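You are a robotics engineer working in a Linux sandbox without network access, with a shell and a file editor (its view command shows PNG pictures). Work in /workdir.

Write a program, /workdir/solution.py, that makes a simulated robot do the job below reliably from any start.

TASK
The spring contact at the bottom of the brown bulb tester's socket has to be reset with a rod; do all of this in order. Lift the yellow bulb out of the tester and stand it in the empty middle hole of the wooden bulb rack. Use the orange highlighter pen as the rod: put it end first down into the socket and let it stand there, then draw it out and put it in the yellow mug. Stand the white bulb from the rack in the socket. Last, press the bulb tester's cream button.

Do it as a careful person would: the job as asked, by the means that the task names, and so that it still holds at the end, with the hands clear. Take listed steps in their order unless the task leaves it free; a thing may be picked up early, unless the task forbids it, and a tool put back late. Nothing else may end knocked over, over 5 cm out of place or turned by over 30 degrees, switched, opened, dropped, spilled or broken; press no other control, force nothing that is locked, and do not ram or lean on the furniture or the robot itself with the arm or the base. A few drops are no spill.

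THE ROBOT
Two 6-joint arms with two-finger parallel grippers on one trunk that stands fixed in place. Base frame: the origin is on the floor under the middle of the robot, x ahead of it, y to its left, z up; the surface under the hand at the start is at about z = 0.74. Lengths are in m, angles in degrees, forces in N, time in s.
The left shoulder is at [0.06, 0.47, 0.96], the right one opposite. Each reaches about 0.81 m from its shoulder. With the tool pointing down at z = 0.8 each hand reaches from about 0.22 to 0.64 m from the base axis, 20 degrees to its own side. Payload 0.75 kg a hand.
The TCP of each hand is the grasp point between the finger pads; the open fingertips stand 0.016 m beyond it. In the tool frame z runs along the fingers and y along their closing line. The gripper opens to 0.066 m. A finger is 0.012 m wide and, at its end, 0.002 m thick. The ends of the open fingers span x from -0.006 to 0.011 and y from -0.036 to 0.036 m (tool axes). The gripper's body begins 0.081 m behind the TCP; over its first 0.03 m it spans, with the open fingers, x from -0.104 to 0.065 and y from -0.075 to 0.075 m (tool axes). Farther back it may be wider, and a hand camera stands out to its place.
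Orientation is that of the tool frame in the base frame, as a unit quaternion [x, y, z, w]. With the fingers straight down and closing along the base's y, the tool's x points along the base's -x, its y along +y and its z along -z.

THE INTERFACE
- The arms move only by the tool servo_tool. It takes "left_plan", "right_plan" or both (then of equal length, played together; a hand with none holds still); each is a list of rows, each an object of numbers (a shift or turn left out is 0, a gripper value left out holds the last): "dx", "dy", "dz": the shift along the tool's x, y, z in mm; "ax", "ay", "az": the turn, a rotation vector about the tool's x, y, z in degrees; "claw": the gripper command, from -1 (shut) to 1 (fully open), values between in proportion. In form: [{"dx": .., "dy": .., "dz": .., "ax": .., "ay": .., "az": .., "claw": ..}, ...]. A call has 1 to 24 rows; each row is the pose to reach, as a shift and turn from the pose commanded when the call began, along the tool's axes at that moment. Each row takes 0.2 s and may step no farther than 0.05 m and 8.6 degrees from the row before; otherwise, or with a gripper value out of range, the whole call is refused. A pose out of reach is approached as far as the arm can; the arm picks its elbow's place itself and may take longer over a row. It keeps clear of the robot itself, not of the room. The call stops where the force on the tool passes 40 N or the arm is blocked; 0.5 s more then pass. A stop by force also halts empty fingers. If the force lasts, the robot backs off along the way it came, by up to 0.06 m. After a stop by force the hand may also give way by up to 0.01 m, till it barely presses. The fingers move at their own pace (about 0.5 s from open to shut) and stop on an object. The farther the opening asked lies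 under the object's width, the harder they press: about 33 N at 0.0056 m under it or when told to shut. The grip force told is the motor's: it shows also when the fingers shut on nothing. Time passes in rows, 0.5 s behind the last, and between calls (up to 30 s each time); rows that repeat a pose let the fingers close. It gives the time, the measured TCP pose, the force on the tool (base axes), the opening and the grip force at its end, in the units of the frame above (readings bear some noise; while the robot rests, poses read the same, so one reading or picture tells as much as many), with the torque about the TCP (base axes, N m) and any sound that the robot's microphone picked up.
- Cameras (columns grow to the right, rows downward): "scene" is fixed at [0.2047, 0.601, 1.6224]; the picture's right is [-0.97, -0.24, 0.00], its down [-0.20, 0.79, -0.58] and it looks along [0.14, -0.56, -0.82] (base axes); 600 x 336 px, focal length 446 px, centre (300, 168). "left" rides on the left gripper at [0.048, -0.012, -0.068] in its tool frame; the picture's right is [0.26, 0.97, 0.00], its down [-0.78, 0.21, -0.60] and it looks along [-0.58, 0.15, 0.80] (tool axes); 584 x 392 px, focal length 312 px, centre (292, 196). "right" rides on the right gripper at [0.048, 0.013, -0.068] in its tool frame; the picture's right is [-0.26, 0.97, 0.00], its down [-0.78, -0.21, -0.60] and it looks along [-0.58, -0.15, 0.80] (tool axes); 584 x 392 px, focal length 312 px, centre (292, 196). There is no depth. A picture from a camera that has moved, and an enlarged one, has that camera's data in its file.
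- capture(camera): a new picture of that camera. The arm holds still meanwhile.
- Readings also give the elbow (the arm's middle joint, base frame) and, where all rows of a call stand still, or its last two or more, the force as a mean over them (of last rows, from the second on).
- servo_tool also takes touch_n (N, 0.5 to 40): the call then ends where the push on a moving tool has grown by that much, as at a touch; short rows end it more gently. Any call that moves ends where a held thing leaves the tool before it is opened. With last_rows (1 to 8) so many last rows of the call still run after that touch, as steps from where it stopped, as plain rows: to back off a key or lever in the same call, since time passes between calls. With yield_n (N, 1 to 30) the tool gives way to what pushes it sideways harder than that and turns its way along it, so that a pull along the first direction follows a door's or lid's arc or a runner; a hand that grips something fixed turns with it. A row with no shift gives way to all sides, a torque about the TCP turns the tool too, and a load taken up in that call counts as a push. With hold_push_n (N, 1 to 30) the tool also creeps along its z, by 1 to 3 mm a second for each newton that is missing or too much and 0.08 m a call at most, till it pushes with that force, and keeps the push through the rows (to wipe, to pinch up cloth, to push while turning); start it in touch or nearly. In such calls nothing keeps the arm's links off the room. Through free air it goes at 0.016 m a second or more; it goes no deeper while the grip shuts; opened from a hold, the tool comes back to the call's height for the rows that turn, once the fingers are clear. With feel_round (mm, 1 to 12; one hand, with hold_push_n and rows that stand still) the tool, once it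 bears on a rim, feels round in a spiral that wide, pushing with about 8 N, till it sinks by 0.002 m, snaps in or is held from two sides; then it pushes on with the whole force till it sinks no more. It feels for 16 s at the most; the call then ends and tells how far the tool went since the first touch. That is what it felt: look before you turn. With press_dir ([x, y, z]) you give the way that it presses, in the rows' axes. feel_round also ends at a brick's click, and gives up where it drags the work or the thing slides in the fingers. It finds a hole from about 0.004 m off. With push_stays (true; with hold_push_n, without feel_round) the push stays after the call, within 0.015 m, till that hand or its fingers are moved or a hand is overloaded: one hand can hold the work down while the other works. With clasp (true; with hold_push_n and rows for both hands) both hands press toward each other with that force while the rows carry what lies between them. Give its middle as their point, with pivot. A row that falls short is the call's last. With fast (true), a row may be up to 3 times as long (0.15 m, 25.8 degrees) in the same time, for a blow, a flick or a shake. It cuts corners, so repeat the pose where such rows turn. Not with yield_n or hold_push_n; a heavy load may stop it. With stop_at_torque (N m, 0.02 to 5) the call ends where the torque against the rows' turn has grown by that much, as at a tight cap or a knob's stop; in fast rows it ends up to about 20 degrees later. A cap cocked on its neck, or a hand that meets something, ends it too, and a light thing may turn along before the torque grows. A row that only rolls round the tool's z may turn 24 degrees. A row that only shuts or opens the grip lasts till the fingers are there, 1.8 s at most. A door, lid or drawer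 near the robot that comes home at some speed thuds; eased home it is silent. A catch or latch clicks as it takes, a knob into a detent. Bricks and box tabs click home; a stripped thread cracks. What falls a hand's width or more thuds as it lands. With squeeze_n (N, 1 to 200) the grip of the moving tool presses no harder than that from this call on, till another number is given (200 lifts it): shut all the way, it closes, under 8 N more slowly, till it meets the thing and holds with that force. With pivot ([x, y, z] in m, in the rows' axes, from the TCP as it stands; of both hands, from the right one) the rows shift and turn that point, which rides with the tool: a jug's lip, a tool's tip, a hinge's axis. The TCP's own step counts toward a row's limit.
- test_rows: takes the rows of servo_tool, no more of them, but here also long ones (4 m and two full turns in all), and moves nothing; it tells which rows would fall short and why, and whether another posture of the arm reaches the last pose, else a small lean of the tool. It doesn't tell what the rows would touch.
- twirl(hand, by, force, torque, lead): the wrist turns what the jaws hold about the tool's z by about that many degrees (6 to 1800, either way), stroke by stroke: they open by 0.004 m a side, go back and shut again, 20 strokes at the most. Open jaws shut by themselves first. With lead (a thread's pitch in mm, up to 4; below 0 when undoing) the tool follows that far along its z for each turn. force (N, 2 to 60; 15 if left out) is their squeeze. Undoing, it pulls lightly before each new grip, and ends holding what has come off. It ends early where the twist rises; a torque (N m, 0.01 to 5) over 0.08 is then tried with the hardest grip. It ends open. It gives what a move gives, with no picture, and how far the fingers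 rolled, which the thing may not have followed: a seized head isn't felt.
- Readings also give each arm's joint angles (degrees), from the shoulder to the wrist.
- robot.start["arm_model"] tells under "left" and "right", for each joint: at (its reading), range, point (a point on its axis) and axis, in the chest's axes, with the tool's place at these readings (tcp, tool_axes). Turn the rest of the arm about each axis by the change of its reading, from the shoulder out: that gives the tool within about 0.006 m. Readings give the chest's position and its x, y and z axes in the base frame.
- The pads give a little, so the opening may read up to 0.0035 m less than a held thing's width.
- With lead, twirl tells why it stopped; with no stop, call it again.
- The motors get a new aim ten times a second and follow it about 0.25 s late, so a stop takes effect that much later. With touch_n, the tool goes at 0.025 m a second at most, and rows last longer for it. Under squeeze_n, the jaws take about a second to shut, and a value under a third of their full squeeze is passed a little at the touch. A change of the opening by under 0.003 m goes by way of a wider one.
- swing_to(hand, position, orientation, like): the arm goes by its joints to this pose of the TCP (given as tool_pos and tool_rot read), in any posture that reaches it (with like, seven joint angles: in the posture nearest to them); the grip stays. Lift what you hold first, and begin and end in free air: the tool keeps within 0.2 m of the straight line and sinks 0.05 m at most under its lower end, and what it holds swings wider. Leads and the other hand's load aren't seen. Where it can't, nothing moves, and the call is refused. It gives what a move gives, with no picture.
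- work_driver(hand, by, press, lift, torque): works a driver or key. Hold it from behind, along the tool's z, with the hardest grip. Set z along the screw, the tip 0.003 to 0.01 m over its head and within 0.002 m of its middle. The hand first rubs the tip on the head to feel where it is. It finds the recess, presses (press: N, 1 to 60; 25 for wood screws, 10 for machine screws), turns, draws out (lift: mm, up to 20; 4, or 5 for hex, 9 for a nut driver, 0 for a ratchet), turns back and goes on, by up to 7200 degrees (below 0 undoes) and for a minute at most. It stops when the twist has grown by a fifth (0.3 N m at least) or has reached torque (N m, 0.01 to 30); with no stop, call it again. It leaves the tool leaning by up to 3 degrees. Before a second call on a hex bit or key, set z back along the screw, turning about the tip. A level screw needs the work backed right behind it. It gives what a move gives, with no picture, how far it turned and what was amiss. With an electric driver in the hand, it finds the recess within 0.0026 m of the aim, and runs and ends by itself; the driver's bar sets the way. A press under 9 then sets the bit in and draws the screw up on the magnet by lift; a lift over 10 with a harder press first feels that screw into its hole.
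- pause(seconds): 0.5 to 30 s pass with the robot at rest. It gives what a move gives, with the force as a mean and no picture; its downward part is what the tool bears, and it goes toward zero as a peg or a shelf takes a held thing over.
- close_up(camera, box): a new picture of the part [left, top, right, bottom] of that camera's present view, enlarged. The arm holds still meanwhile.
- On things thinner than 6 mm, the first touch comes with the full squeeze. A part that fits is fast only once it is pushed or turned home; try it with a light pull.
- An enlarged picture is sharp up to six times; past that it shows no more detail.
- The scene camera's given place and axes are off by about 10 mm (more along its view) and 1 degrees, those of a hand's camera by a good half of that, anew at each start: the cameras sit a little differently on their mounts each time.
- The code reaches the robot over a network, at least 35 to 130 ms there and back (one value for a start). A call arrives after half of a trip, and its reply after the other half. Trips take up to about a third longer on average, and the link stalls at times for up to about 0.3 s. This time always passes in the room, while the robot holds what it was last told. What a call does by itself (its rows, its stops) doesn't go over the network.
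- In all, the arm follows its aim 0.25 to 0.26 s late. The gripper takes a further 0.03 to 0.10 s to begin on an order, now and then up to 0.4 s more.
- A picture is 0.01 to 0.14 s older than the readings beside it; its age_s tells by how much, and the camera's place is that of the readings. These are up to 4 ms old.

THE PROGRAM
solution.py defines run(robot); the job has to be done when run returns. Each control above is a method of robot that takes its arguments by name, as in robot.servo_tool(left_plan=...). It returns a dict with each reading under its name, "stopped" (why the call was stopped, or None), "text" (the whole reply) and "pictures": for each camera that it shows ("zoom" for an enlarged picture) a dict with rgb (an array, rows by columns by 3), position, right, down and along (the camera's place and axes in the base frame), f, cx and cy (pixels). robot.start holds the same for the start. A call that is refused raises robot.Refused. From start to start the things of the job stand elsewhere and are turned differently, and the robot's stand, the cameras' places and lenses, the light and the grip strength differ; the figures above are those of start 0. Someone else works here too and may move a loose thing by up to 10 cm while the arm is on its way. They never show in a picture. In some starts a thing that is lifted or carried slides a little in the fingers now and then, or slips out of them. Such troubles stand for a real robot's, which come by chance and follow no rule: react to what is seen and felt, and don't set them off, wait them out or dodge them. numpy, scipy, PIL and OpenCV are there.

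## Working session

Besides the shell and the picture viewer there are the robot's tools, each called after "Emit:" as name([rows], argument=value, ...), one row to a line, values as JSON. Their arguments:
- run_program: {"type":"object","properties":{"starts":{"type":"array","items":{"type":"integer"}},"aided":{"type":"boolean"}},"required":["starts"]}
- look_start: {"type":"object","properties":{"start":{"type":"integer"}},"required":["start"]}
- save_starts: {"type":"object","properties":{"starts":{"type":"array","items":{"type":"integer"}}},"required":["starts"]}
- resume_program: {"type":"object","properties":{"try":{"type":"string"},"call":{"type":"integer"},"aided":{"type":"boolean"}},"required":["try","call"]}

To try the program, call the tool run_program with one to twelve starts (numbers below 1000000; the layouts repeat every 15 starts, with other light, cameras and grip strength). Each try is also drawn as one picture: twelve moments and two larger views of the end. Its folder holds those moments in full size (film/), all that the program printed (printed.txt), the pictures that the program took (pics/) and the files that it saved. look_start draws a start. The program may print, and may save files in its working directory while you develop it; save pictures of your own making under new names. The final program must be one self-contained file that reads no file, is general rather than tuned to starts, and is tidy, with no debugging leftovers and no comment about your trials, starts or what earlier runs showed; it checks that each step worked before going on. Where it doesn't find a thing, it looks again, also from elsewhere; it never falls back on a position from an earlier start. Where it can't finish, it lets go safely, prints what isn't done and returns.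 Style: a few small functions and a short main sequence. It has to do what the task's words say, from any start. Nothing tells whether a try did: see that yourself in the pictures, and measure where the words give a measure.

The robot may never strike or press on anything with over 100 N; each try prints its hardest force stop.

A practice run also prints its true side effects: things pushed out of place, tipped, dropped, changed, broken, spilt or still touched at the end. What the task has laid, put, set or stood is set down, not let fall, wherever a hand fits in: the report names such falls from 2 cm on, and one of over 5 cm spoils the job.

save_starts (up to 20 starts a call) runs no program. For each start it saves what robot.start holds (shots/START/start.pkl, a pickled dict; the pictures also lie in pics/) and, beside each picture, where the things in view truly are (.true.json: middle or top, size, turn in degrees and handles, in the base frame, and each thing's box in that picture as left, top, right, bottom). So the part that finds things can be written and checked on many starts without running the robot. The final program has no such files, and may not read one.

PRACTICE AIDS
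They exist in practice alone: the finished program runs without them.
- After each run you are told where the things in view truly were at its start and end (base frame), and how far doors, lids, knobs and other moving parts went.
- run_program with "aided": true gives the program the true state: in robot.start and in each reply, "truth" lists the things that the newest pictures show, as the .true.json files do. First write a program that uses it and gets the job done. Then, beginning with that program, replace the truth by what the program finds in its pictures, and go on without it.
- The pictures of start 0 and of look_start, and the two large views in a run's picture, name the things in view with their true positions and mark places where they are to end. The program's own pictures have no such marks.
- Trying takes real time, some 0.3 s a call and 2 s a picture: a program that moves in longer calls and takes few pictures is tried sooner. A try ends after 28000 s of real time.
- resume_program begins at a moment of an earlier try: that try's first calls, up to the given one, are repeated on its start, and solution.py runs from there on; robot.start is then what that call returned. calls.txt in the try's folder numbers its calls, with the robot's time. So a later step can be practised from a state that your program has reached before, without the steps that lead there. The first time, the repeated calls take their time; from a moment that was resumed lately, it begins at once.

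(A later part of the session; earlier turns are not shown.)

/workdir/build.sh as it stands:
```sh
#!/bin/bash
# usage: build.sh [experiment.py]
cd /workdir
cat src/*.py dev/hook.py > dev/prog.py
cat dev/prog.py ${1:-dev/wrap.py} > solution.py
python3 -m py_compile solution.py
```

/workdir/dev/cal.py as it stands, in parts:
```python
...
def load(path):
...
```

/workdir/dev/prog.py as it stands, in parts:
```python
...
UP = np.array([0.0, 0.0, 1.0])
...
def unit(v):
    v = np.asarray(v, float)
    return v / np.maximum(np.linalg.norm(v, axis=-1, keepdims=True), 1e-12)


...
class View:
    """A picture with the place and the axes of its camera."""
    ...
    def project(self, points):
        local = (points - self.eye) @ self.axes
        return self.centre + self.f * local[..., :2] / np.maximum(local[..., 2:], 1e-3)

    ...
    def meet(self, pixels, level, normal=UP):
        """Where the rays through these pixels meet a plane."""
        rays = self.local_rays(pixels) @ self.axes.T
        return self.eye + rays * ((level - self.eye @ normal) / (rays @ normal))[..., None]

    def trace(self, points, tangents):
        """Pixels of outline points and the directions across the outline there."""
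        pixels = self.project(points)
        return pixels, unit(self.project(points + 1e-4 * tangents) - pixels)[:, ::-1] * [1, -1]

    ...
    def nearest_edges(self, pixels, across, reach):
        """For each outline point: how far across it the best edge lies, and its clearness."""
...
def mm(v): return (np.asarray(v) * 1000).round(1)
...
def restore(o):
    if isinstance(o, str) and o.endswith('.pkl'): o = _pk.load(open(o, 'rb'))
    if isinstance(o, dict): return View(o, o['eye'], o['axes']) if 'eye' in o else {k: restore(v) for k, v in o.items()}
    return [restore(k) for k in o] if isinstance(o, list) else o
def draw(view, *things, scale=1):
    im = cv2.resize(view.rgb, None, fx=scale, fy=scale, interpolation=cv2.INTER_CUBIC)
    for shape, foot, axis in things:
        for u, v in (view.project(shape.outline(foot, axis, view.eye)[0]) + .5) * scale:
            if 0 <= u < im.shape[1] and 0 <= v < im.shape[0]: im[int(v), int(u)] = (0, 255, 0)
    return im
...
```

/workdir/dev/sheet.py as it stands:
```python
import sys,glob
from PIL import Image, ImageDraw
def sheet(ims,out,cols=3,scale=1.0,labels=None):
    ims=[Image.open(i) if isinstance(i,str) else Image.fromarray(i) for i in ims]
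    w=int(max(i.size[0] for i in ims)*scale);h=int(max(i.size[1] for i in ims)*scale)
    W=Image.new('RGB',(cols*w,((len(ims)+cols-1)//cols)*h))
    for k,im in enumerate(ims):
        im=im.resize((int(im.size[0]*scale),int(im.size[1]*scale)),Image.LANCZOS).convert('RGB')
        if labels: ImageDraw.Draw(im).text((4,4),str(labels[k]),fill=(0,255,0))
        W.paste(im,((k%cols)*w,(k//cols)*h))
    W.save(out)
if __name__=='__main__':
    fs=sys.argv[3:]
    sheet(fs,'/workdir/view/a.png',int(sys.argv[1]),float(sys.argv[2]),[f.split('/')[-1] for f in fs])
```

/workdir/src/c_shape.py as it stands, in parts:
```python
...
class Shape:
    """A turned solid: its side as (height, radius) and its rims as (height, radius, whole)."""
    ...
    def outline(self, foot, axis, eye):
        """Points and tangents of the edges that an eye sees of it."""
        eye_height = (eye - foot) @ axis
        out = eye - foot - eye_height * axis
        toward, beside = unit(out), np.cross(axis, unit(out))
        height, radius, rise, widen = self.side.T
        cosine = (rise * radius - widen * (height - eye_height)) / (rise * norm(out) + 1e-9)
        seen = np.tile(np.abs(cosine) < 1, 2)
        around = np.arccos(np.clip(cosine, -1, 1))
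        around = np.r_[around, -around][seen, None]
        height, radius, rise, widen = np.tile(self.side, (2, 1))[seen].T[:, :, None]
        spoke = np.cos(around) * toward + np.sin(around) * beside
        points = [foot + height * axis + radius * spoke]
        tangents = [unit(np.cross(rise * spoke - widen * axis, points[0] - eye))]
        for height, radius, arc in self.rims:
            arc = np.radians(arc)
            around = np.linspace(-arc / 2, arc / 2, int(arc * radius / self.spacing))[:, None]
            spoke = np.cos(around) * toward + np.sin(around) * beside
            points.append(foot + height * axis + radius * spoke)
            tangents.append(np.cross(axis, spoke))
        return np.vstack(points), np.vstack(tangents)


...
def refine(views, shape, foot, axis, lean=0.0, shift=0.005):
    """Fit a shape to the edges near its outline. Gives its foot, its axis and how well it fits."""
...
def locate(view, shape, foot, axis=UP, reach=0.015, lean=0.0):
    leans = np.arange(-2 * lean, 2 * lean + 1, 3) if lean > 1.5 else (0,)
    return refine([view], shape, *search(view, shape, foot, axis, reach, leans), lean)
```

View /workdir/view/a.png

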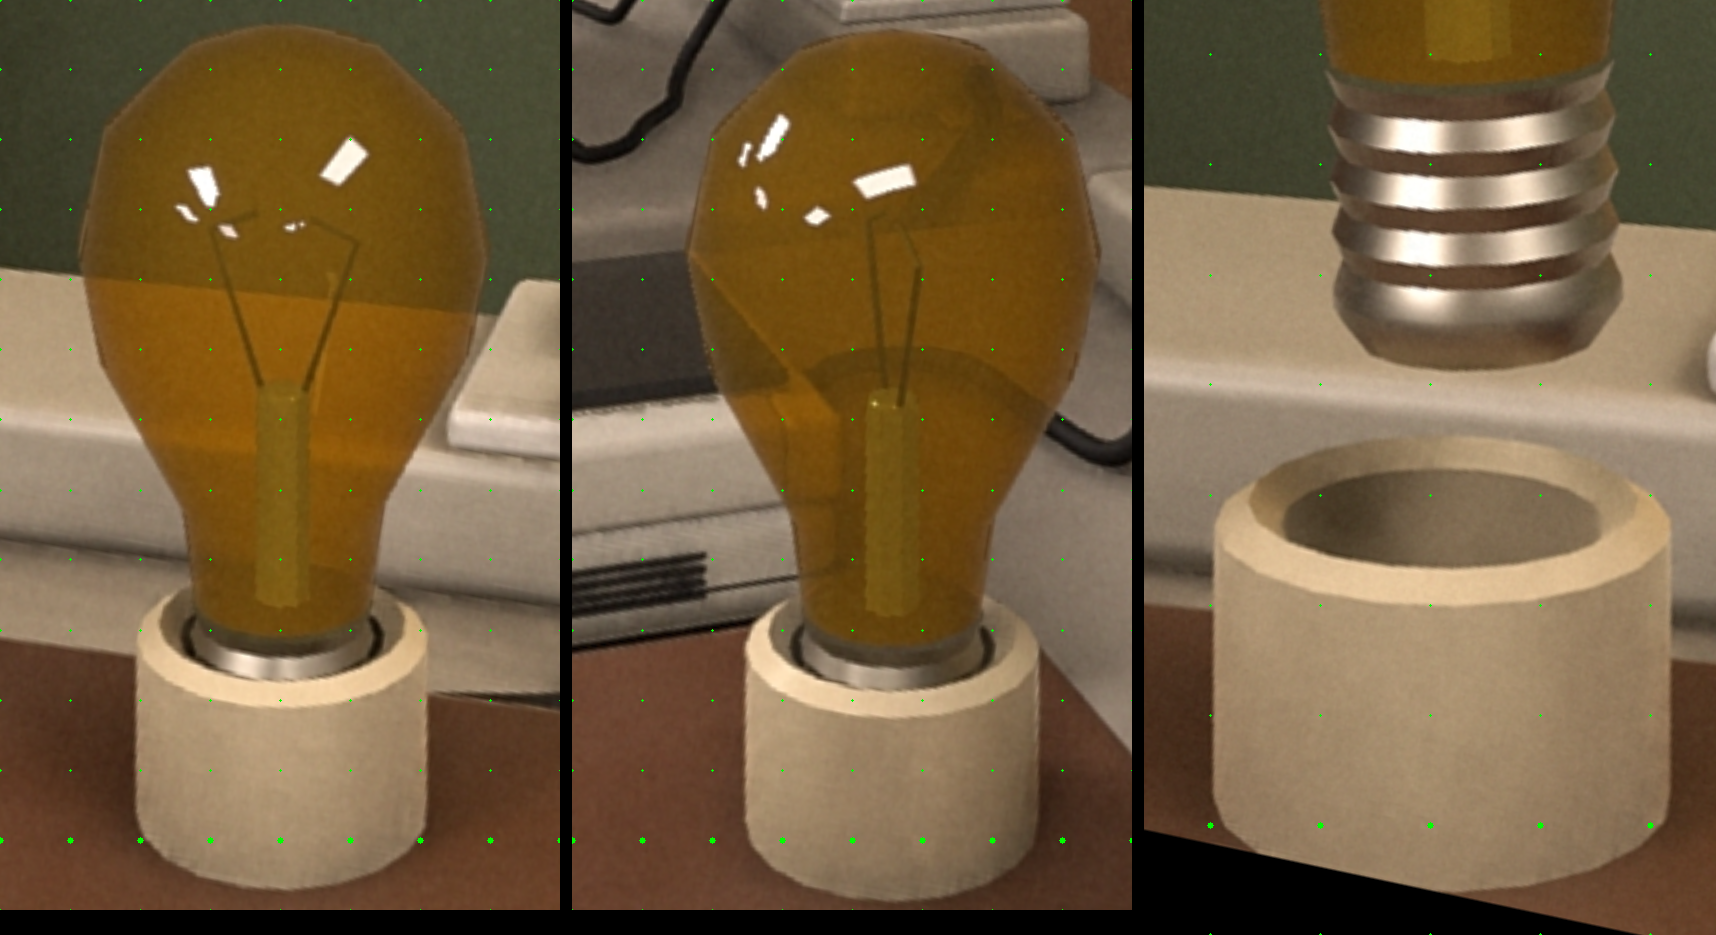

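```bash
cd /workdir; cat > dev/t10.py <<'E'
import sys,glob,pickle; sys.path.insert(0,'/workdir/dev')
from prog import *
from sheet import sheet
from scipy.optimize import least_squares
from scipy.spatial import cKDTree
K=sorted(glob.glob('/workdir/runs/006_start5/kept/*'))
def get(n): return [restore(k) for k in K if k.endswith('_'+n+'.pkl')]
def fitshape(make,p0,obs,name,its=5):
    p=np.array(p0,float); st=[locate(v,make(p),f,reach=.012,lean=l)[:2] for v,f,l in obs]
    for it in range(its):
        sh=make(p); E=[]
        for k,(v,f,l) in enumerate(obs):
            s=unit(f-v.eye); f0=v.meet(v.project(st[k][0]),f@s,s)
            f1,a1,fit=refine([v],sh,f0,st[k][1],max(l,.7),shift=0.001); st[k]=f1,a1
            px,n=v.trace(*sh.outline(f1,a1,v.eye)); o,c=v.nearest_edges(px,n,6 if it<2 else 3); E.append(((px+o[:,None]*n)[c>.4],fit))
        def res(x):
            s=make(x[:len(p)],.0002); out=[]
            for k,((v,f,l),(f1,a1),(e,_)) in enumerate(zip(obs,st,E)):
                f2=f1+x[len(p)+3*k:][:3]/1000
                px,n=v.trace(*s.outline(f2,a1,v.eye)); i=cKDTree(px).query(e)[1]; out+=[((e-px[i])*n[i]).sum(1),[(f2-f)@unit(f-v.eye)*300]*10]
            return np.concatenate(out+[(x[:len(p)]-p0)*.3])
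        x=least_squares(res,np.r_[p,np.zeros(3*len(obs))],loss='soft_l1',f_scale=.7,diff_step=None,max_nfev=8).x; p=x[:len(p)]
    print(name,p.round(2),np.round([e[1] for e in E],2)); print([mm(s[0]-o[1]).tolist() for s,o in zip(st,obs)])
    return [draw(v,(make(p),*s)) for (v,f,l),s in zip(obs,st)]
S=np.array([.68,.2,.795]);C=np.array([.5,0,.766])
old=[]
for s in (2,9):
    D=pickle.load(open(f'/workdir/dev/cal{s}.pkl','rb')); Cc,X=D[(1,1,1)]
    old+=[(d['name'],View(d['zoom'][0],Cc[i],X[i])) for i,d in enumerate(D['data']) if d['zoom']]
m=lambda l:[tuple(np.array(x[:2])/1000)+tuple(x[2:]) for x in l]
def bulb(p,sp=.001): return Shape(m([(26,p[0]),(p[1],p[2]),(p[3],p[4]),(p[5],p[6]),(p[7],p[8]),(p[9],p[10]),(108,0)]),spacing=sp)
S0=S-[0,.05,0]
obs=[(x[0],S,0) for x in get('before')+get('grasp')[:4]]+[(v,S0,0) for n,v in old if n in('R75','R45')]+[(v,np.array([.5,-.125,.75]),0) for n,v in old if n=='R0']
ims=fitshape(bulb,[12.7,41,14,64,26,79,29.5,94,25.5,104.5,14],obs,'bulb'); out=[ims[0],ims[5]]
def sock(p,sp=.001): return Shape(m([(-p[0],p[1]),(-p[2],p[1]),(0,p[3])]),m([(0,p[3],360),(-p[2],p[1],180),(-p[0],p[1],170),(-p[4],-p[5],170)]),spacing=sp)
obs=[(x[0],S+.024*UP,0) for x in get('lifted')[1:]+get('near')+get('low')]
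ims=fitshape(sock,[29,20.8,2.5,17.8,2.5,14.5],obs,'socket'); out+=ims[:2]
def cup(p,sp=.001): return Shape(m([(-p[0],p[1]),(0,p[1])]),m([(0,p[1],360),(0,p[2],360),(-p[0],p[1],170)]),spacing=sp)
obs=[(x[0],C,0) for x in get('cup')+get('cupnear')]+[(v,C-[0,.05,0],0) for n,v in old if n in('R0','R55')]
ims=fitshape(cup,[16,18,14.5],obs,'cup'); out+=[ims[0],ims[2]]
sheet(out,'/workdir/view/a.png',3,1)
E
sed -i 's/int(arc \* radius \/ self.spacing)/int(arc * abs(radius) \/ self.spacing)/' src/c_shape.py; ./build.sh dev/e1.py; time python3 dev/t10.py
```

```text
bulb [ 12.61  41.59  14.89  63.75  26.77  79.08  29.82  91.49  26.11 110.67   8.53] [0.58 0.56 0.44 0.37 0.36 0.2  0.58 0.59 0.52 0.58 0.5  0.5  0.51 0.51]
[[3.2, 0.7, 6.4], [6.0, 0.2, 5.6], [6.6, -2.0, 4.4], [6.8, -2.0, 4.2], [4.9, -0.8, 4.0], [4.6, 3.6, 2.9], [-0.3, -1.3, -0.5], [-0.4, -2.0, -0.8], [3.6, 2.1, 6.5], [2.0, 1.2, 6.2], [1.2, -2.1, 1.5], [0.4, -0.5, 1.3], [5.1, 1.0, 6.0], [4.4, 1.2, 5.9]]
socket [26.84 20.85  2.01 17.58  2.11 14.57] [0.77 0.76 0.7  0.76]
[[3.3, 1.9, 7.5], [3.3, 2.0, 7.4], [2.2, -0.6, 5.0], [1.8, -0.6, 4.8]]
cup [18.06 18.81 14.09] [0.71 0.68 0.59 0.7  0.68 0.7  0.69 0.64 0.68]
[[4.5, 1.6, 6.6], [6.9, 0.4, 6.5], [7.1, 0.5, 6.2], [0.6, -2.0, 1.4], [-1.4, -0.1, -0.8], [0.6, -0.9, 0.9], [3.9, 1.2, 6.5], [3.9, 1.0, 5.2], [4.0, 1.1, 6.2]]
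real	0m27.658s
user	0m33.821s
sys	0m0.312s
```

View /workdir/view/a.png

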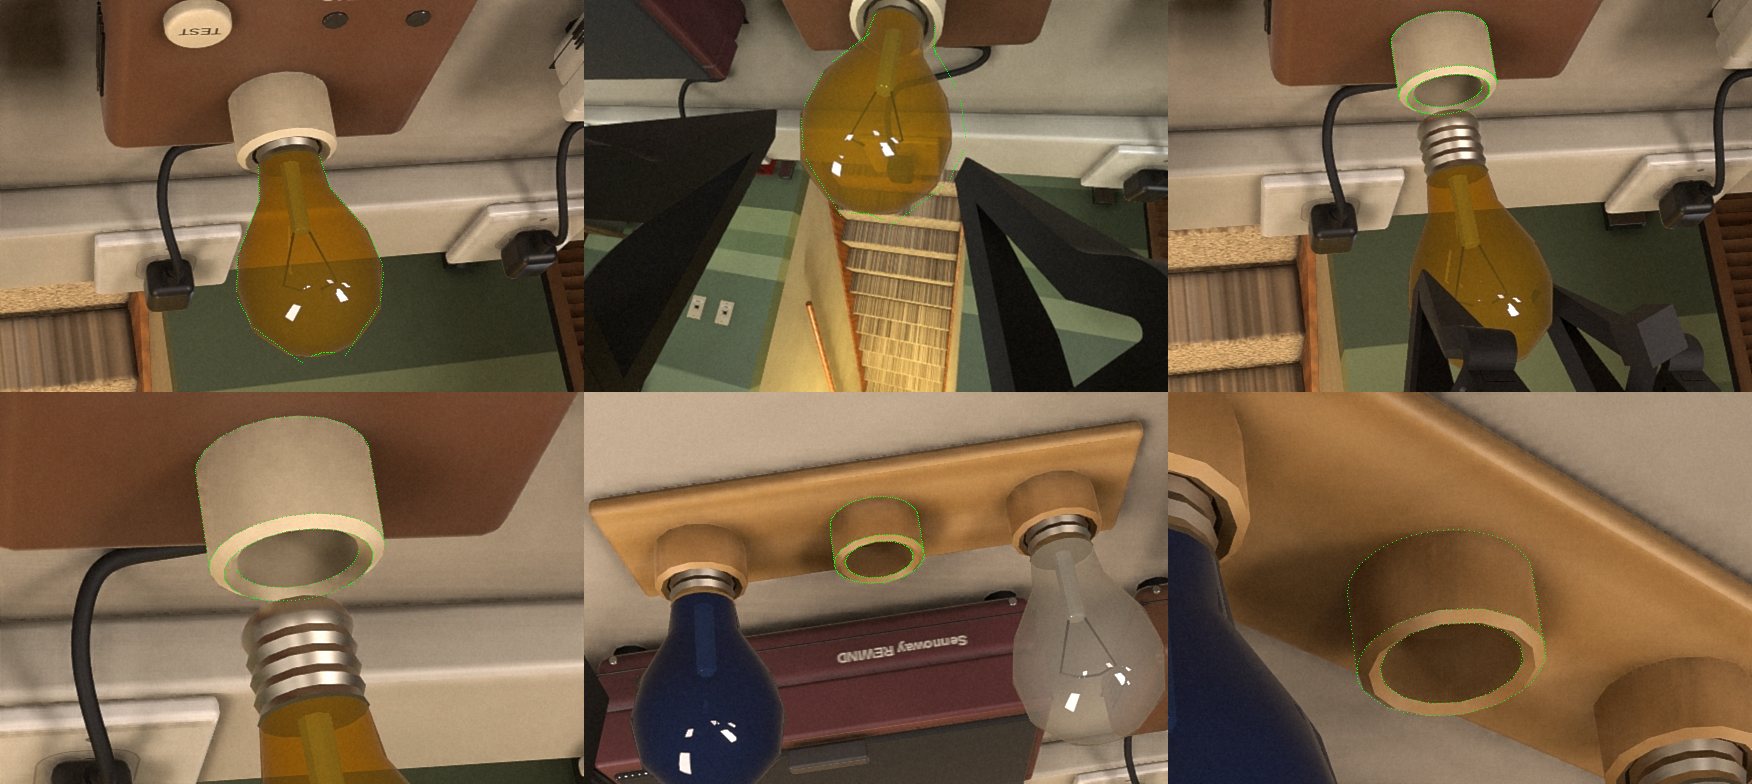

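```bash
cd /workdir && ls . src dev runs && cat build.sh && cat src/a_arm.py
```

```text
.:
__pycache__
build.sh
dev
pics
runs
shots
solution.py
src
start0
truthlist.py
view

dev:
__pycache__
cal.py
cal2.pkl
cal5.pkl
cal9.pkl
e1.py
hook.py
kin.py
mot.py
prog.py
sfm.py
sfm4.pkl
sfm6.pkl
sheet.py
t1.py
t10.py
t2.py
t3.py
t4.py
t5.py
t6.py
t7.py
t8.py
t9.py

runs:
002_start4
003_start0
003_start4
003_start6
004_start1
005_start2
005_start5
005_start9
006_start5

src:
a_arm.py
b_view.py
c_shape.py
d_things.py
#!/bin/bash
# usage: build.sh [experiment.py]
cd /workdir
cat src/*.py dev/hook.py > dev/prog.py
cat dev/prog.py ${1:-dev/wrap.py} > solution.py
python3 -m py_compile solution.py
"""Reset the bulb tester's contact with the highlighter, change its bulb and press its button.

The left hand does the work. The right hand's camera watches each insertion from two sides, so
that the held thing is steered by its seen offset from the hole, not by the arm's readings.
"""
import cv2
import numpy as np
from scipy.spatial.transform import Rotation

UP = np.array([0.0, 0.0, 1.0])
TABLE = 0.74


class Failed(Exception):
    """A step cannot be done."""


# ---------------------------------------------------------------- geometry

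def norm(v):
    return float(np.linalg.norm(v))


def unit(v):
    v = np.asarray(v, float)
    return v / np.maximum(np.linalg.norm(v, axis=-1, keepdims=True), 1e-12)


def flat(v):
    return np.asarray(v) * [1, 1, 0]


def turn(rotation_vector):
    return cv2.Rodrigues(np.asarray(rotation_vector, float))[0]


def turn_vector(matrix):
    return Rotation.from_matrix(matrix).as_rotvec()


def angle(a, b):
    return float(np.degrees(np.arccos(np.clip(unit(a) @ unit(b), -1, 1))))


def swing(a, b):
    """The smallest turn that takes direction a to direction b."""
    return turn(unit(np.cross(a, b)) * np.radians(angle(a, b)))


def bearing(v):
    return float(np.degrees(np.arctan2(v[1], v[0])))


def heading(azimuth, dip=0.0):
    a, d = np.radians([azimuth, dip])
    return np.array([np.cos(a) * np.cos(d), np.sin(a) * np.cos(d), -np.sin(d)])


def tool(azimuth, lean, roll=0.0):
    """Tool axes whose fingers lean from straight down toward an azimuth."""
    return Rotation.from_euler("ZYZ", [azimuth, 180 - lean, roll], degrees=True).as_matrix()


def robust_fit(residuals, start, scales, noise):
    """Minimise outlier-laden residuals; the unknowns have a standard normal prior."""
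    x, eye = np.array(start, float), np.eye(len(start))
    for scale in scales:
        r = residuals(x)
        slope = np.array([(residuals(x + 1e-3 * e) - r) / 1e-3 for e in eye]).T
        step = np.zeros(len(x))
        for _ in range(6):
            weight = (noise * max(scale, 1) * (1 + ((r + slope @ step) / scale) ** 2)) ** -2.0
            step = -np.linalg.solve((slope.T * weight) @ slope + eye, slope.T @ (weight * r) + x)
        x += step
    return x


# ---------------------------------------------------------------- arms

class Arm:
    """One arm: its kinematics, its calibration and straight moves that allow for friction."""

    JOINTS = [0, 1, 3, 4, 5, 6]

    def __init__(self, robot, side):
        self.robot, self.side, self.reply = robot, side, robot.start
        model = robot.start["arm_model"][side]
        chest = np.array(robot.start["chest position"])
        self.home, self.limits = (np.radians(model[k])[self.JOINTS] for k in ("at", "range"))
        self.axes = unit(np.array(model["axis"])[self.JOINTS])
        self.points = np.array(model["point"])[self.JOINTS] + chest
        self.end = model["tcp"] + chest, turn(turn_vector(np.array(model["tool_axes"]).T))
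        self.shoulder = self.points[1]
        self.zero = np.zeros(6)
        self.aim = self.reading()
        # Reading minus command of each joint, after it has turned down and after it has turned up.
        self.lag = np.radians([[0.12, 2.0, 0.5, 0.1, 0.3, 0.2], [-0.12, -0.3, -0.3, -0.1, -0.1, -0.2]])
        self.way = np.zeros(6)
        picture = robot.start["pictures"][side]
        place, axes = self.aim
        self.mount = axes.T @ (picture["position"] - place), axes.T @ camera_axes(picture)

    def read(self, name):
        return np.array(self.reply[f"{self.side}_{name}"])

    def reading(self):
        return self.read("tool_pos"), Rotation.from_quat(self.read("tool_rot")).as_matrix()

    def forward(self, joints):
        """Place, axes and Jacobian of the tool."""
        rotation, shift, axes, points = np.eye(3), np.zeros(3), [], []
        for axis, point, change in zip(self.axes, self.points, joints - self.home):
            axes.append(rotation @ axis)
            points.append(rotation @ point + shift)
            rotation = rotation @ turn(axis * change)
            shift = points[-1] - rotation @ point
        place = rotation @ self.end[0] + shift
        return place, rotation @ self.end[1], np.c_[np.cross(axes, place - points), axes].T

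    def inverse(self, place, axes, joints):
        """The joint angles for a pose that lie nearest to the given ones, or None."""
        for _ in range(40):
            here, now, jacobian = self.forward(joints)
            miss = np.r_[place - here, turn_vector(axes @ now.T)]
            if norm(miss) < 2e-5:
                return joints
            step = np.linalg.solve(jacobian.T @ jacobian + 1e-6 * np.eye(6), jacobian.T @ miss)
            joints = joints + step / max(1, 2 * np.abs(step).max())
        return None

    def joints(self):
        """The true joint angles, as far as the calibration knows them."""
        rounded = np.radians(self.read("joint angles"))[self.JOINTS]
        place, _, jacobian = self.forward(rounded)
        return rounded + np.linalg.pinv(jacobian[:3]) @ (self.read("tool_pos") - place) + self.zero

    def pose(self):
        return self.forward(self.joints())[:2]

    def room(self, joints):
        """How many degrees these joint angles are from a limit or from a stretched elbow."""
        if joints is None:
            return -1.0
        read = joints - self.zero
        ends = np.degrees(min((read - self.limits[:, 0]).min(), (self.limits[:, 1] - read).min()))
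        return min(ends - 2, np.degrees(read[2]) - 16)

    def posture(self, place, axes):
        """Joint angles for a pose, with the elbow up and the wrist bent down; or None."""
        out = flat(place - 0.2 * axes[:, 2] - self.shoulder)
        local = tool(bearing(out), 0).T @ swing(axes[:, 2], -UP) @ axes
        sense = self.axes[0, 2]
        guess = [sense * bearing(out), 30, 70, 0, 50, sense * bearing(local[:, 0])]
        return self.inverse(place, axes, np.radians(guess))

    def send(self, poses, claw=None, **options):
        """Command these poses, one to a row. False if the call was stopped or fell short."""
        for first in range(0, len(poses), 24):
            place, axes = self.aim
            rows = []
            for p, a in poses[first:first + 24]:
                row = np.r_[1000 * axes.T @ (p - place), np.degrees(turn_vector(axes.T @ a))]
                rows.append(dict(zip(("dx", "dy", "dz", "ax", "ay", "az"), row.tolist())))
                if claw is not None:
                    rows[-1]["claw"] = claw
            self.reply = self.robot.servo_tool(**{f"{self.side}_plan": rows}, **options)
            self.aim = p, a
            if self.reply["stopped"] or "out of reach" in self.reply["text"]:
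                self.aim = self.reading()
                return False
        return True

    def line(self, joints, place, axes, step):
        """Joint angles along the straight way from these joint angles to a pose, or None."""
        here, now, _ = self.forward(joints)
        twist = turn_vector(axes @ now.T)
        count = int(max(norm(place - here) / step, np.degrees(norm(twist)) / 5)) + 1
        path = [joints]
        for part in np.arange(1, count + 1) / count:
            path.append(self.inverse(here + part * (place - here), turn(part * twist) @ now, path[-1]))
            if self.room(path[-1]) < 0:
                return None

    def follow(self, path, **options):
        """Go along joint angles, commanding each joint ahead by what friction holds it back."""
        lead = self.inverse(*self.aim, path[0] - self.zero) - path[0]
        poses = [self.aim]
        for before, joints in zip(path, path[1:]):
            way = np.where(np.abs(joints - before) > 5e-4, np.sign(joints - before), self.way)
            lead = np.where(way != self.way, -np.where(way > 0, *self.lag[::-1]) - self.zero, lead)
            self.way = way
            poses += between(poses[-1], self.forward(joints + lead)[:2])
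        return self.send(poses[1:], **options)

    def move(self, place, axes=None, step=0.025, **options):
        path = self.line(self.joints(), place, self.pose()[1] if axes is None else axes, step)
        if path is None:
            raise Failed(f"the {self.side} hand does not reach {np.round(place, 2)}")
        return self.follow(path, **options)

    def grip(self, width, **options):
        self.send([self.aim], claw=float(np.clip(width / 0.033 - 1, -1, 1)), **options)
        return float(self.read("grip_width"))

    def camera(self, joints=None):
        place, axes, _ = self.forward(self.joints() if joints is None else joints)
        return place + axes @ self.mount[0], axes @ self.mount[1]

    def look(self, at=None, span=0.16):
        """A picture from this hand; with a point, one enlarged to so many metres around it."""
        self.reply = self.robot.pause(seconds=0.5)
        eye, axes = self.camera()
        if at is not None:
            whole = View(self.robot.start["pictures"][self.side], eye, axes)
            size = np.array(whole.rgb.shape[1::-1])
            half = size / 2 * np.clip(whole.f * span / norm(at - eye) / size[1], 1 / 6, 1)
            if half[1] < 0.4 * size[1]:
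                middle = np.clip(whole.project(at), half, size - half)
                box = [int(v) for v in np.r_[middle - half, middle + half]]
                return View(self.robot.close_up(camera=self.side, box=box)["pictures"]["zoom"], eye, axes)
        return View(self.robot.capture(camera=self.side)["pictures"][self.side], eye, axes)


def between(first, last):
    """Poses from just after the first to the last, in steps that a row may make."""
    twist = turn_vector(last[1] @ first[1].T)
    count = int(max(norm(last[0] - first[0]) / 0.045, np.degrees(norm(twist)) / 8)) + 1
    return [(first[0] + part * (last[0] - first[0]), turn(part * twist) @ first[1])
            for part in np.arange(1, count + 1) / count]
```

```bash
cd /workdir && cat src/b_view.py src/c_shape.py src/d_things.py dev/hook.py dev/e1.py
```

```text
# ---------------------------------------------------------------- pictures

def camera_axes(picture):
    return np.array([picture["right"], picture["down"], picture["along"]]).T


def sample(image, pixels):
    """The image's values at an array of pixel positions; zero outside of it."""
    grid = pixels.reshape(len(pixels), -1, 2).astype(np.float32)
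    return cv2.remap(image, grid, None, cv2.INTER_LINEAR).reshape(*pixels.shape[:-1], -1)


class View:
    """A picture with the place and the axes of its camera."""

    def __init__(self, picture, eye, axes):
        self.rgb, self.f, self.eye, self.axes = np.asarray(picture["rgb"]), picture["f"], eye, axes
        self.centre = np.array([picture["cx"], picture["cy"]]) - 0.5
        smooth = cv2.GaussianBlur(np.sqrt(self.rgb.astype(np.float32) * 400), (0, 0), 1.0)
        self.slopes = [cv2.Sobel(smooth, cv2.CV_32F, *d, scale=1 / 8) for d in ((1, 0), (0, 1))]

    def project(self, points):
        local = (points - self.eye) @ self.axes
        return self.centre + self.f * local[..., :2] / np.maximum(local[..., 2:], 1e-3)

    def local_rays(self, pixels):
        return np.insert((pixels - self.centre) / self.f, 2, 1.0, axis=-1)

    def meet(self, pixels, level, normal=UP):
        """Where the rays through these pixels meet a plane."""
        rays = self.local_rays(pixels) @ self.axes.T
        return self.eye + rays * ((level - self.eye @ normal) / (rays @ normal))[..., None]

    def trace(self, points, tangents):
        """Pixels of outline points and the directions across the outline there."""
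        pixels = self.project(points)
        return pixels, unit(self.project(points + 1e-4 * tangents) - pixels)[:, ::-1] * [1, -1]

    def edge(self, pixels, across):
        """How strong an edge of the right direction is; pixels has a row for each direction."""
        dx, dy = (sample(slope, pixels) for slope in self.slopes)
        u, v = across.T[:, :, None, None].astype(np.float32)
        right, wrong = (np.sqrt((d * d).mean(-1)) for d in (dx * u + dy * v, dy * u - dx * v))
        return np.maximum(right - 1.5 * wrong, 0)

    def nearest_edges(self, pixels, across, reach):
        """For each outline point: how far across it the best edge lies, and its clearness."""
        steps = np.linspace(-reach, reach, int(8 * reach) + 1)
        edge = self.edge(pixels[:, None] + steps[:, None] * across[:, None], across)
        edge = cv2.GaussianBlur(edge, (9, 1), 2)
        peaks = edge[:, 1:-1] * (edge[:, 1:-1] >= np.maximum(edge[:, :-2], edge[:, 2:]))
        best = np.argmax(clearness(peaks) * np.exp(-(steps[1:-1] / reach) ** 2), axis=1)
        return steps[best + 1], clearness(peaks[np.arange(len(best)), best])


def clearness(edge):
    return edge / (edge + 2.0)


def feature_matches(views, masks):
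    """Picture numbers and camera rays of the features that pairs of pictures have in common."""
    sift, matcher, found, matches = cv2.SIFT_create(600, contrastThreshold=0.02), cv2.BFMatcher(), [], []
    for view, mask in zip(views, masks):
        keys, looks = sift.detectAndCompute(cv2.cvtColor(view.rgb, cv2.COLOR_RGB2GRAY), mask)
        found.append((view.local_rays(cv2.KeyPoint_convert(keys) - 0.25), looks))
    for i, j in zip(*np.triu_indices(len(views), 1)):
        pairs = [(a.queryIdx, a.trainIdx) for a, b in matcher.knnMatch(found[i][1], found[j][1], k=2)
                 if a.distance < 0.7 * b.distance]
        if len(pairs) < 15 or norm(views[i].eye - views[j].eye) < 0.04:
            continue
        a, b = (found[k][0][list(numbers)] for k, numbers in zip((i, j), zip(*pairs)))
        _, agree = cv2.findEssentialMat(a[:, :2], b[:, :2], np.eye(3), cv2.RANSAC, 0.999, 1 / views[i].f)
        if agree is not None and agree.sum() >= 12:
            matches += [(i, j, a[k], b[k]) for k in np.flatnonzero(agree)]
    return [np.array(column) for column in zip(*matches)]


def finger_corners(arm, fingers):
    """The pixels of the two fingertips' corners in a mask of the open fingers."""
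    view = View(arm.robot.start["pictures"][arm.side], *arm.mount)
    labels = cv2.connectedComponents(fingers)[1]
    corners = []
    for corner in FINGER_CORNERS:
        u, v = view.project(corner - [0, 0, 0.028]).astype(int)
        near = labels[v - 20:v + 20, u - 20:u + 20].ravel()
        pixels = np.argwhere(labels == 1 + np.bincount(near, minlength=2)[1:].argmax())[:, ::-1]
        corners.append(pixels[np.argmax(view.meet(pixels, corner[1], np.eye(3)[1]) @ [0.6, 0, 1])])
    return view.local_rays(np.array(corners))[:, :2]


FINGER_CORNERS = np.array([[0.008, -0.0335, 0.016], [0.008, 0.0335, 0.016]])


def calibrate(arms, shots):
    """Find each arm's joint zeros and camera mount from (arm, joint angles, view) shots."""
    fingers = {}
    for arm in arms:
        grey = np.sort([v.rgb.mean(2) for a, _, v in shots if a is arm], axis=0)[-2:].mean(0)
        fingers[arm] = cv2.threshold(grey.astype(np.uint8), 0, 1, cv2.THRESH_BINARY_INV + cv2.THRESH_OTSU)[1]
    masks = [1 - cv2.dilate(fingers[arm], np.ones((9, 9))) for arm, _, _ in shots]
    first, second, rays_a, rays_b = feature_matches([view for _, _, view in shots], masks)
    corners = finger_corners(arms[0], fingers[arms[0]])
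    spread = np.repeat([0.008, 0.04, 0.005, 0.008], 3)
    given, f = [arm.mount for arm in arms], shots[0][2].f

    def residuals(x):
        for arm, (place, axes), change in zip(arms, given, x.reshape(2, -1) * spread):
            arm.zero, arm.mount = change[:6], (place + change[6:9], turn(change[9:]) @ axes)
        for arm, joints, view in shots:
            view.eye, view.axes = arm.camera(joints + arm.zero)
        eyes, axes = (np.array(k) for k in zip(*[(view.eye, view.axes) for _, _, view in shots]))
        a, b = np.einsum("nij,nj->ni", axes[first], rays_a), np.einsum("nij,nj->ni", axes[second], rays_b)
        normal_a, normal_b = (np.cross(eyes[first] - eyes[second], ray) for ray in (a, b))
        off_line = (normal_a * b).sum(1) / np.sqrt((normal_a ** 2 + normal_b ** 2).sum(1))
        tips = (FINGER_CORNERS - arms[0].mount[0]) @ arms[0].mount[1]
        return f * np.r_[off_line, (tips[:, :2] / tips[:, 2:] - corners).ravel() / 3]

    noise = np.r_[np.full(len(first), 2.0), np.full(4, 0.5)]
    left_over = residuals(robust_fit(residuals, np.zeros(24), (20, 8, 3, 1.5, 1, 1), noise))
    note('calibration', len(first), np.median(np.abs(left_over)), left_over[-4:] * 3, *[np.degrees(a.zero) for a in arms], *[(a.mount[0] - g[0]) * 1000 for a, g in zip(arms, given)])
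    return np.median(np.abs(left_over))


# ---------------------------------------------------------------- round things

class Shape:
    """A turned solid: its side as (height, radius) and its rims as (height, radius, whole)."""

    def __init__(self, side, rims=(), spacing=0.001):
        self.rims, rows = rims, []
        for a, b in zip(np.array(side), np.array(side[1:])):
            count = max(1, round(norm(b - a) / spacing))
            rows += [np.r_[a + (b - a) * (k + 0.5) / count, unit(b - a)] for k in range(count)]
        self.side, self.spacing, self.length = np.array(rows), spacing, side[-1][0]

    def outline(self, foot, axis, eye):
        """Points and tangents of the edges that an eye sees of it."""
        eye_height = (eye - foot) @ axis
        out = eye - foot - eye_height * axis
        toward, beside = unit(out), np.cross(axis, unit(out))
        height, radius, rise, widen = self.side.T
        cosine = (rise * radius - widen * (height - eye_height)) / (rise * norm(out) + 1e-9)
        seen = np.tile(np.abs(cosine) < 1, 2)
        around = np.arccos(np.clip(cosine, -1, 1))
        around = np.r_[around, -around][seen, None]
        height, radius, rise, widen = np.tile(self.side, (2, 1))[seen].T[:, :, None]
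        spoke = np.cos(around) * toward + np.sin(around) * beside
        points = [foot + height * axis + radius * spoke]
        tangents = [unit(np.cross(rise * spoke - widen * axis, points[0] - eye))]
        for height, radius, arc in self.rims:
            arc = np.radians(arc)
            around = np.linspace(-arc / 2, arc / 2, int(arc * abs(radius) / self.spacing))[:, None]
            spoke = np.cos(around) * toward + np.sin(around) * beside
            points.append(foot + height * axis + radius * spoke)
            tangents.append(np.cross(axis, spoke))
        return np.vstack(points), np.vstack(tangents)


def search(view, shape, foot, axis, reach, leans=(0,)):
    """Shift and lean a shape across the view to where its outline fits best."""
    middle = foot + axis * shape.length / 2
    sight, scale = unit(middle - view.eye), view.f / norm(middle - view.eye)
    steps = np.arange(-reach * scale, reach * scale + 1, max(1.5, reach * scale / 25))
    shifts = np.stack(np.meshgrid(steps, steps), -1).reshape(-1, 2)
    best = []
    for lean in leans:
        leaning = turn(sight * np.radians(lean)) @ axis
        pixels, across = view.trace(*shape.outline(middle - leaning * shape.length / 2, leaning, view.eye))
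        few = slice(None, None, 1 + len(pixels) // 110)
        score = clearness(view.edge(pixels[few, None] + shifts, across[few])).mean(0)
        best.append((score.max(), shifts[score.argmax()], leaning))
    _, shift, axis = max(best, key=lambda b: b[0])
    middle = view.meet(view.project(middle) + shift, middle @ sight, sight)
    return middle - axis * shape.length / 2, axis


def refine(views, shape, foot, axis, lean=0.0, shift=0.005):
    """Fit a shape to the edges near its outline. Gives its foot, its axis and how well it fits."""
    middle = foot + axis * shape.length / 2
    sideways = np.linalg.svd(axis[None])[2][1:] * np.radians(lean)

    def moved(x, points):
        return (points - middle) @ turn(x[3:] @ sideways).T + middle + shift * x[:3]

    x = np.zeros(5)
    for reach in (6, 4, 3, 2.5):
        now = moved(x, foot), turn(x[3:] @ sideways) @ axis
        parts = []
        for view in views:
            points, tangents = shape.outline(*now, view.eye)
            pixels, across = view.trace(points, tangents)
            offset, clear = view.nearest_edges(pixels, across, reach)
            unmoved = (points - middle - shift * x[:3]) @ turn(x[3:] @ sideways) + middle
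            parts.append((view, unmoved, across, (pixels * across).sum(1) + offset, clear))

        def residuals(y):
            return np.concatenate([(v.project(moved(y, p)) * n).sum(1) - goal for v, p, n, goal, _ in parts])

        clear = np.concatenate([part[-1] for part in parts])
        x = robust_fit(residuals, x, [reach / 2], 1.5 / (clear + 1e-3))
    fit = np.mean(clear * np.exp(-(residuals(x) / 1.5) ** 2))
    return moved(x, foot), turn(x[3:] @ sideways) @ axis, float(fit)


def locate(view, shape, foot, axis=UP, reach=0.015, lean=0.0):
    leans = np.arange(-2 * lean, 2 * lean + 1, 3) if lean > 1.5 else (0,)
    return refine([view], shape, *search(view, shape, foot, axis, reach, leans), lean)


GLOBE = 0.078
BULB = Shape([(0.027, 0.013), (0.036, 0.014), (0.05, 0.021)] + [(GLOBE + 0.0298 * np.sin(a), 0.0298 * np.cos(a)) for a in np.radians(np.arange(-25, 91, 5))])
SOCKET = Shape([(-0.028, 0.02), (0, 0.02)], [(0, 0.02, 360), (0, 0.0145, 360), (-0.028, 0.02, 180)])
CUP = Shape([(-0.016, 0.018), (0, 0.018)], [(0, 0.018, 360), (0, 0.0145, 360), (-0.016, 0.018, 180)])
SURVEY = {
    "right": [(0.28, -0.05, 1.05, 30, 5, 0), (0.35, -0.05, 1.05, 30, 30, 50), (0.35, -0.08, 1.05, 30, 30, -50),
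              (0.38, 0.05, 1.0, 25, 40, 0), (0.55, -0.17, 1.0, 80, 40, 0), (0.36, -0.24, 0.98, 65, 30, 0),
              (0.27, -0.05, 0.98, 10, 30, 0), (0.3, -0.28, 1.08, 50, 5, 0)],
    "left": [(0.45, 0.25, 1.1, -80, 5, 0), (0.4, 0.2, 1.08, -30, 30, 60), (0.4, 0.17, 1.08, -30, 30, -60),
             (0.55, 0.22, 1.0, -30, 30, 0), (0.4, 0.12, 0.98, -45, 25, 0), (0.3, 0.1, 0.98, -20, 10, 0),
             (0.3, 0.1, 1.1, 0, 0, 0), (0.25, 0.28, 1.1, -60, 0, 0)]}
PARK = {"left": (np.array([0.33, 0.36, 1.07]), tool(-20, 10)), "right": (np.array([0.3, -0.3, 1.07]), tool(35, 10))}


def survey(left, right):
    left.move(*PARK["left"])
    shots = []
    for arm in (right, left):
        for pose in SURVEY[arm.side]:
            arm.move(np.array(pose[:3]), tool(*pose[3:]), step=0.04)
            view = arm.look()
            shots.append((arm, arm.joints(), view))
    calibrate((left, right), shots)
    return [view for _, _, view in shots]


def watch_pose(arm, target, azimuth, dip, distance):
    axes = tool(azimuth + 10, 62 - dip)
    return target - distance * heading(azimuth, dip) - axes @ arm.mount[0], axes


# development-only helpers, prepended to the program by build.sh
import pickle as _pk, os as _os, time as _time
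np.set_printoptions(precision=4, suppress=True, linewidth=200)
_LOG = [None, None]
def note(*a):
    if _LOG[0] is None: _LOG[0] = open('log.txt', 'w') if _os.path.exists('.link') else __import__('sys').stdout
    print(f'[{_LOG[1].n}]' if _LOG[1] else '', *[round(float(x), 4) if isinstance(x, (float, np.floating)) else x for x in a], file=_LOG[0], flush=True)
def mm(v): return (np.asarray(v) * 1000).round(1)
class Spy:
    def __init__(s, r): s.r = r; s.start = r.start; s.Refused = r.Refused; s.n = 0; s.T = {}; s.upd(r.start); _LOG[1] = s
    def upd(s, x):
        for t in x.get('truth', []): s.T[t['name']] = t
    def __getattr__(s, k):
        def f(**kw):
            x = getattr(s.r, k)(**kw); s.n += 1; s.upd(x)
            if x.get('stopped'): note('STOPPED', x['stopped'])
            for l in x['text'].split('\n'):
                if k in ('servo_tool', 'pause', 'swing_to') and not l.startswith(('t:', 'left_', 'right_', 'chest', 'left joints', 'right joints')): note('TEXT', l)
            return x
        return f
def keep(name, obj):
    def strip(o):
        if isinstance(o, View): return dict(rgb=o.rgb, f=o.f, cx=o.centre[0] + .5, cy=o.centre[1] + .5, eye=o.eye, axes=o.axes)
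        if isinstance(o, (list, tuple)): return [strip(k) for k in o]
        if isinstance(o, dict): return {k: strip(v) for k, v in o.items()}
        return o
    _os.makedirs('kept', exist_ok=True)
    _pk.dump(strip(obj), open(f'kept/{_LOG[1].n:03d}_{name}.pkl', 'wb'))
def restore(o):
    if isinstance(o, str) and o.endswith('.pkl'): o = _pk.load(open(o, 'rb'))
    if isinstance(o, dict): return View(o, o['eye'], o['axes']) if 'eye' in o else {k: restore(v) for k, v in o.items()}
    return [restore(k) for k in o] if isinstance(o, list) else o
def draw(view, *things, scale=1):
    im = cv2.resize(view.rgb, None, fx=scale, fy=scale, interpolation=cv2.INTER_CUBIC)
    for shape, foot, axis in things:
        for u, v in (view.project(shape.outline(foot, axis, view.eye)[0]) + .5) * scale:
            if 0 <= u < im.shape[1] and 0 <= v < im.shape[0]: im[int(v), int(u)] = (0, 255, 0)
    return im
def show(name, view, *things):
    if _LOG[1] is None: return
    _os.makedirs('shown', exist_ok=True)
    cv2.imwrite(f'shown/{_LOG[1].n:03d}_{name}.png', draw(view, *things)[..., ::-1])
def run(robot):
    robot = Spy(robot); T = robot.T
    L, R = Arm(robot, 'left'), Arm(robot, 'right')
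    keep('survey', survey(L, R))
    S = np.array(T['bulb tester socket']['top']); C = np.array(T['bulb rack middle cup']['top'])
    def watch(X, azs, dip, dist, name):
        for az in azs:
            R.move(*watch_pose(R, X, az, dip, dist)); v = R.look(X); keep(name, [v, dict(T), L.pose()])
    watch(S + .05 * UP, (15, 72), 22, .43, 'before')
    foot = S.copy(); A = tool(bearing(S - L.shoulder), 38)
    for back in (0.1, 0.06, 0.04, 0.02, 0, 0):
        goal = foot + GLOBE * UP - back * A[:, 2]
        L.move(goal, A, step=0.025 if back == .1 else 0.006)
        v = L.look(); f, ax, fit = locate(v, BULB, foot, reach=0.012)
        note('back', back, 'miss', mm(L.pose()[0] - goal), 'bulb', mm(f - S), fit); show('grasp', v, (BULB, f, ax)); keep('grasp', [v, S])
        if back >= .04: foot = f
    watch(S + .05 * UP, (72,), 22, .43, 'open')
    note('width', L.grip(0, squeeze_n=15), L.read('grasp_force'), T['yellow light bulb'])
    p, A = L.pose()
    L.move(p + 0.045 * UP, A, step=0.006); note('miss', mm(L.pose()[0] - p), L.read('grip_width'))
    watch(S + .08 * UP, (72, 15), 22, .43, 'lifted')
    v = R.look(S + .04 * UP, .08); keep('near', [v, dict(T), L.pose()])
    watch(S + .05 * UP, (15,), 14, .40, 'low')
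    v = R.look(S + .04 * UP, .08); keep('near', [v, dict(T), L.pose()])
    note(T['yellow light bulb'], L.pose()[0]); L.look()
    watch(C + .04 * UP, (0, 50), 30, .36, 'cup')
    v = R.look(C + .01 * UP, .08); keep('cupnear', [v, dict(T), L.pose()])
```

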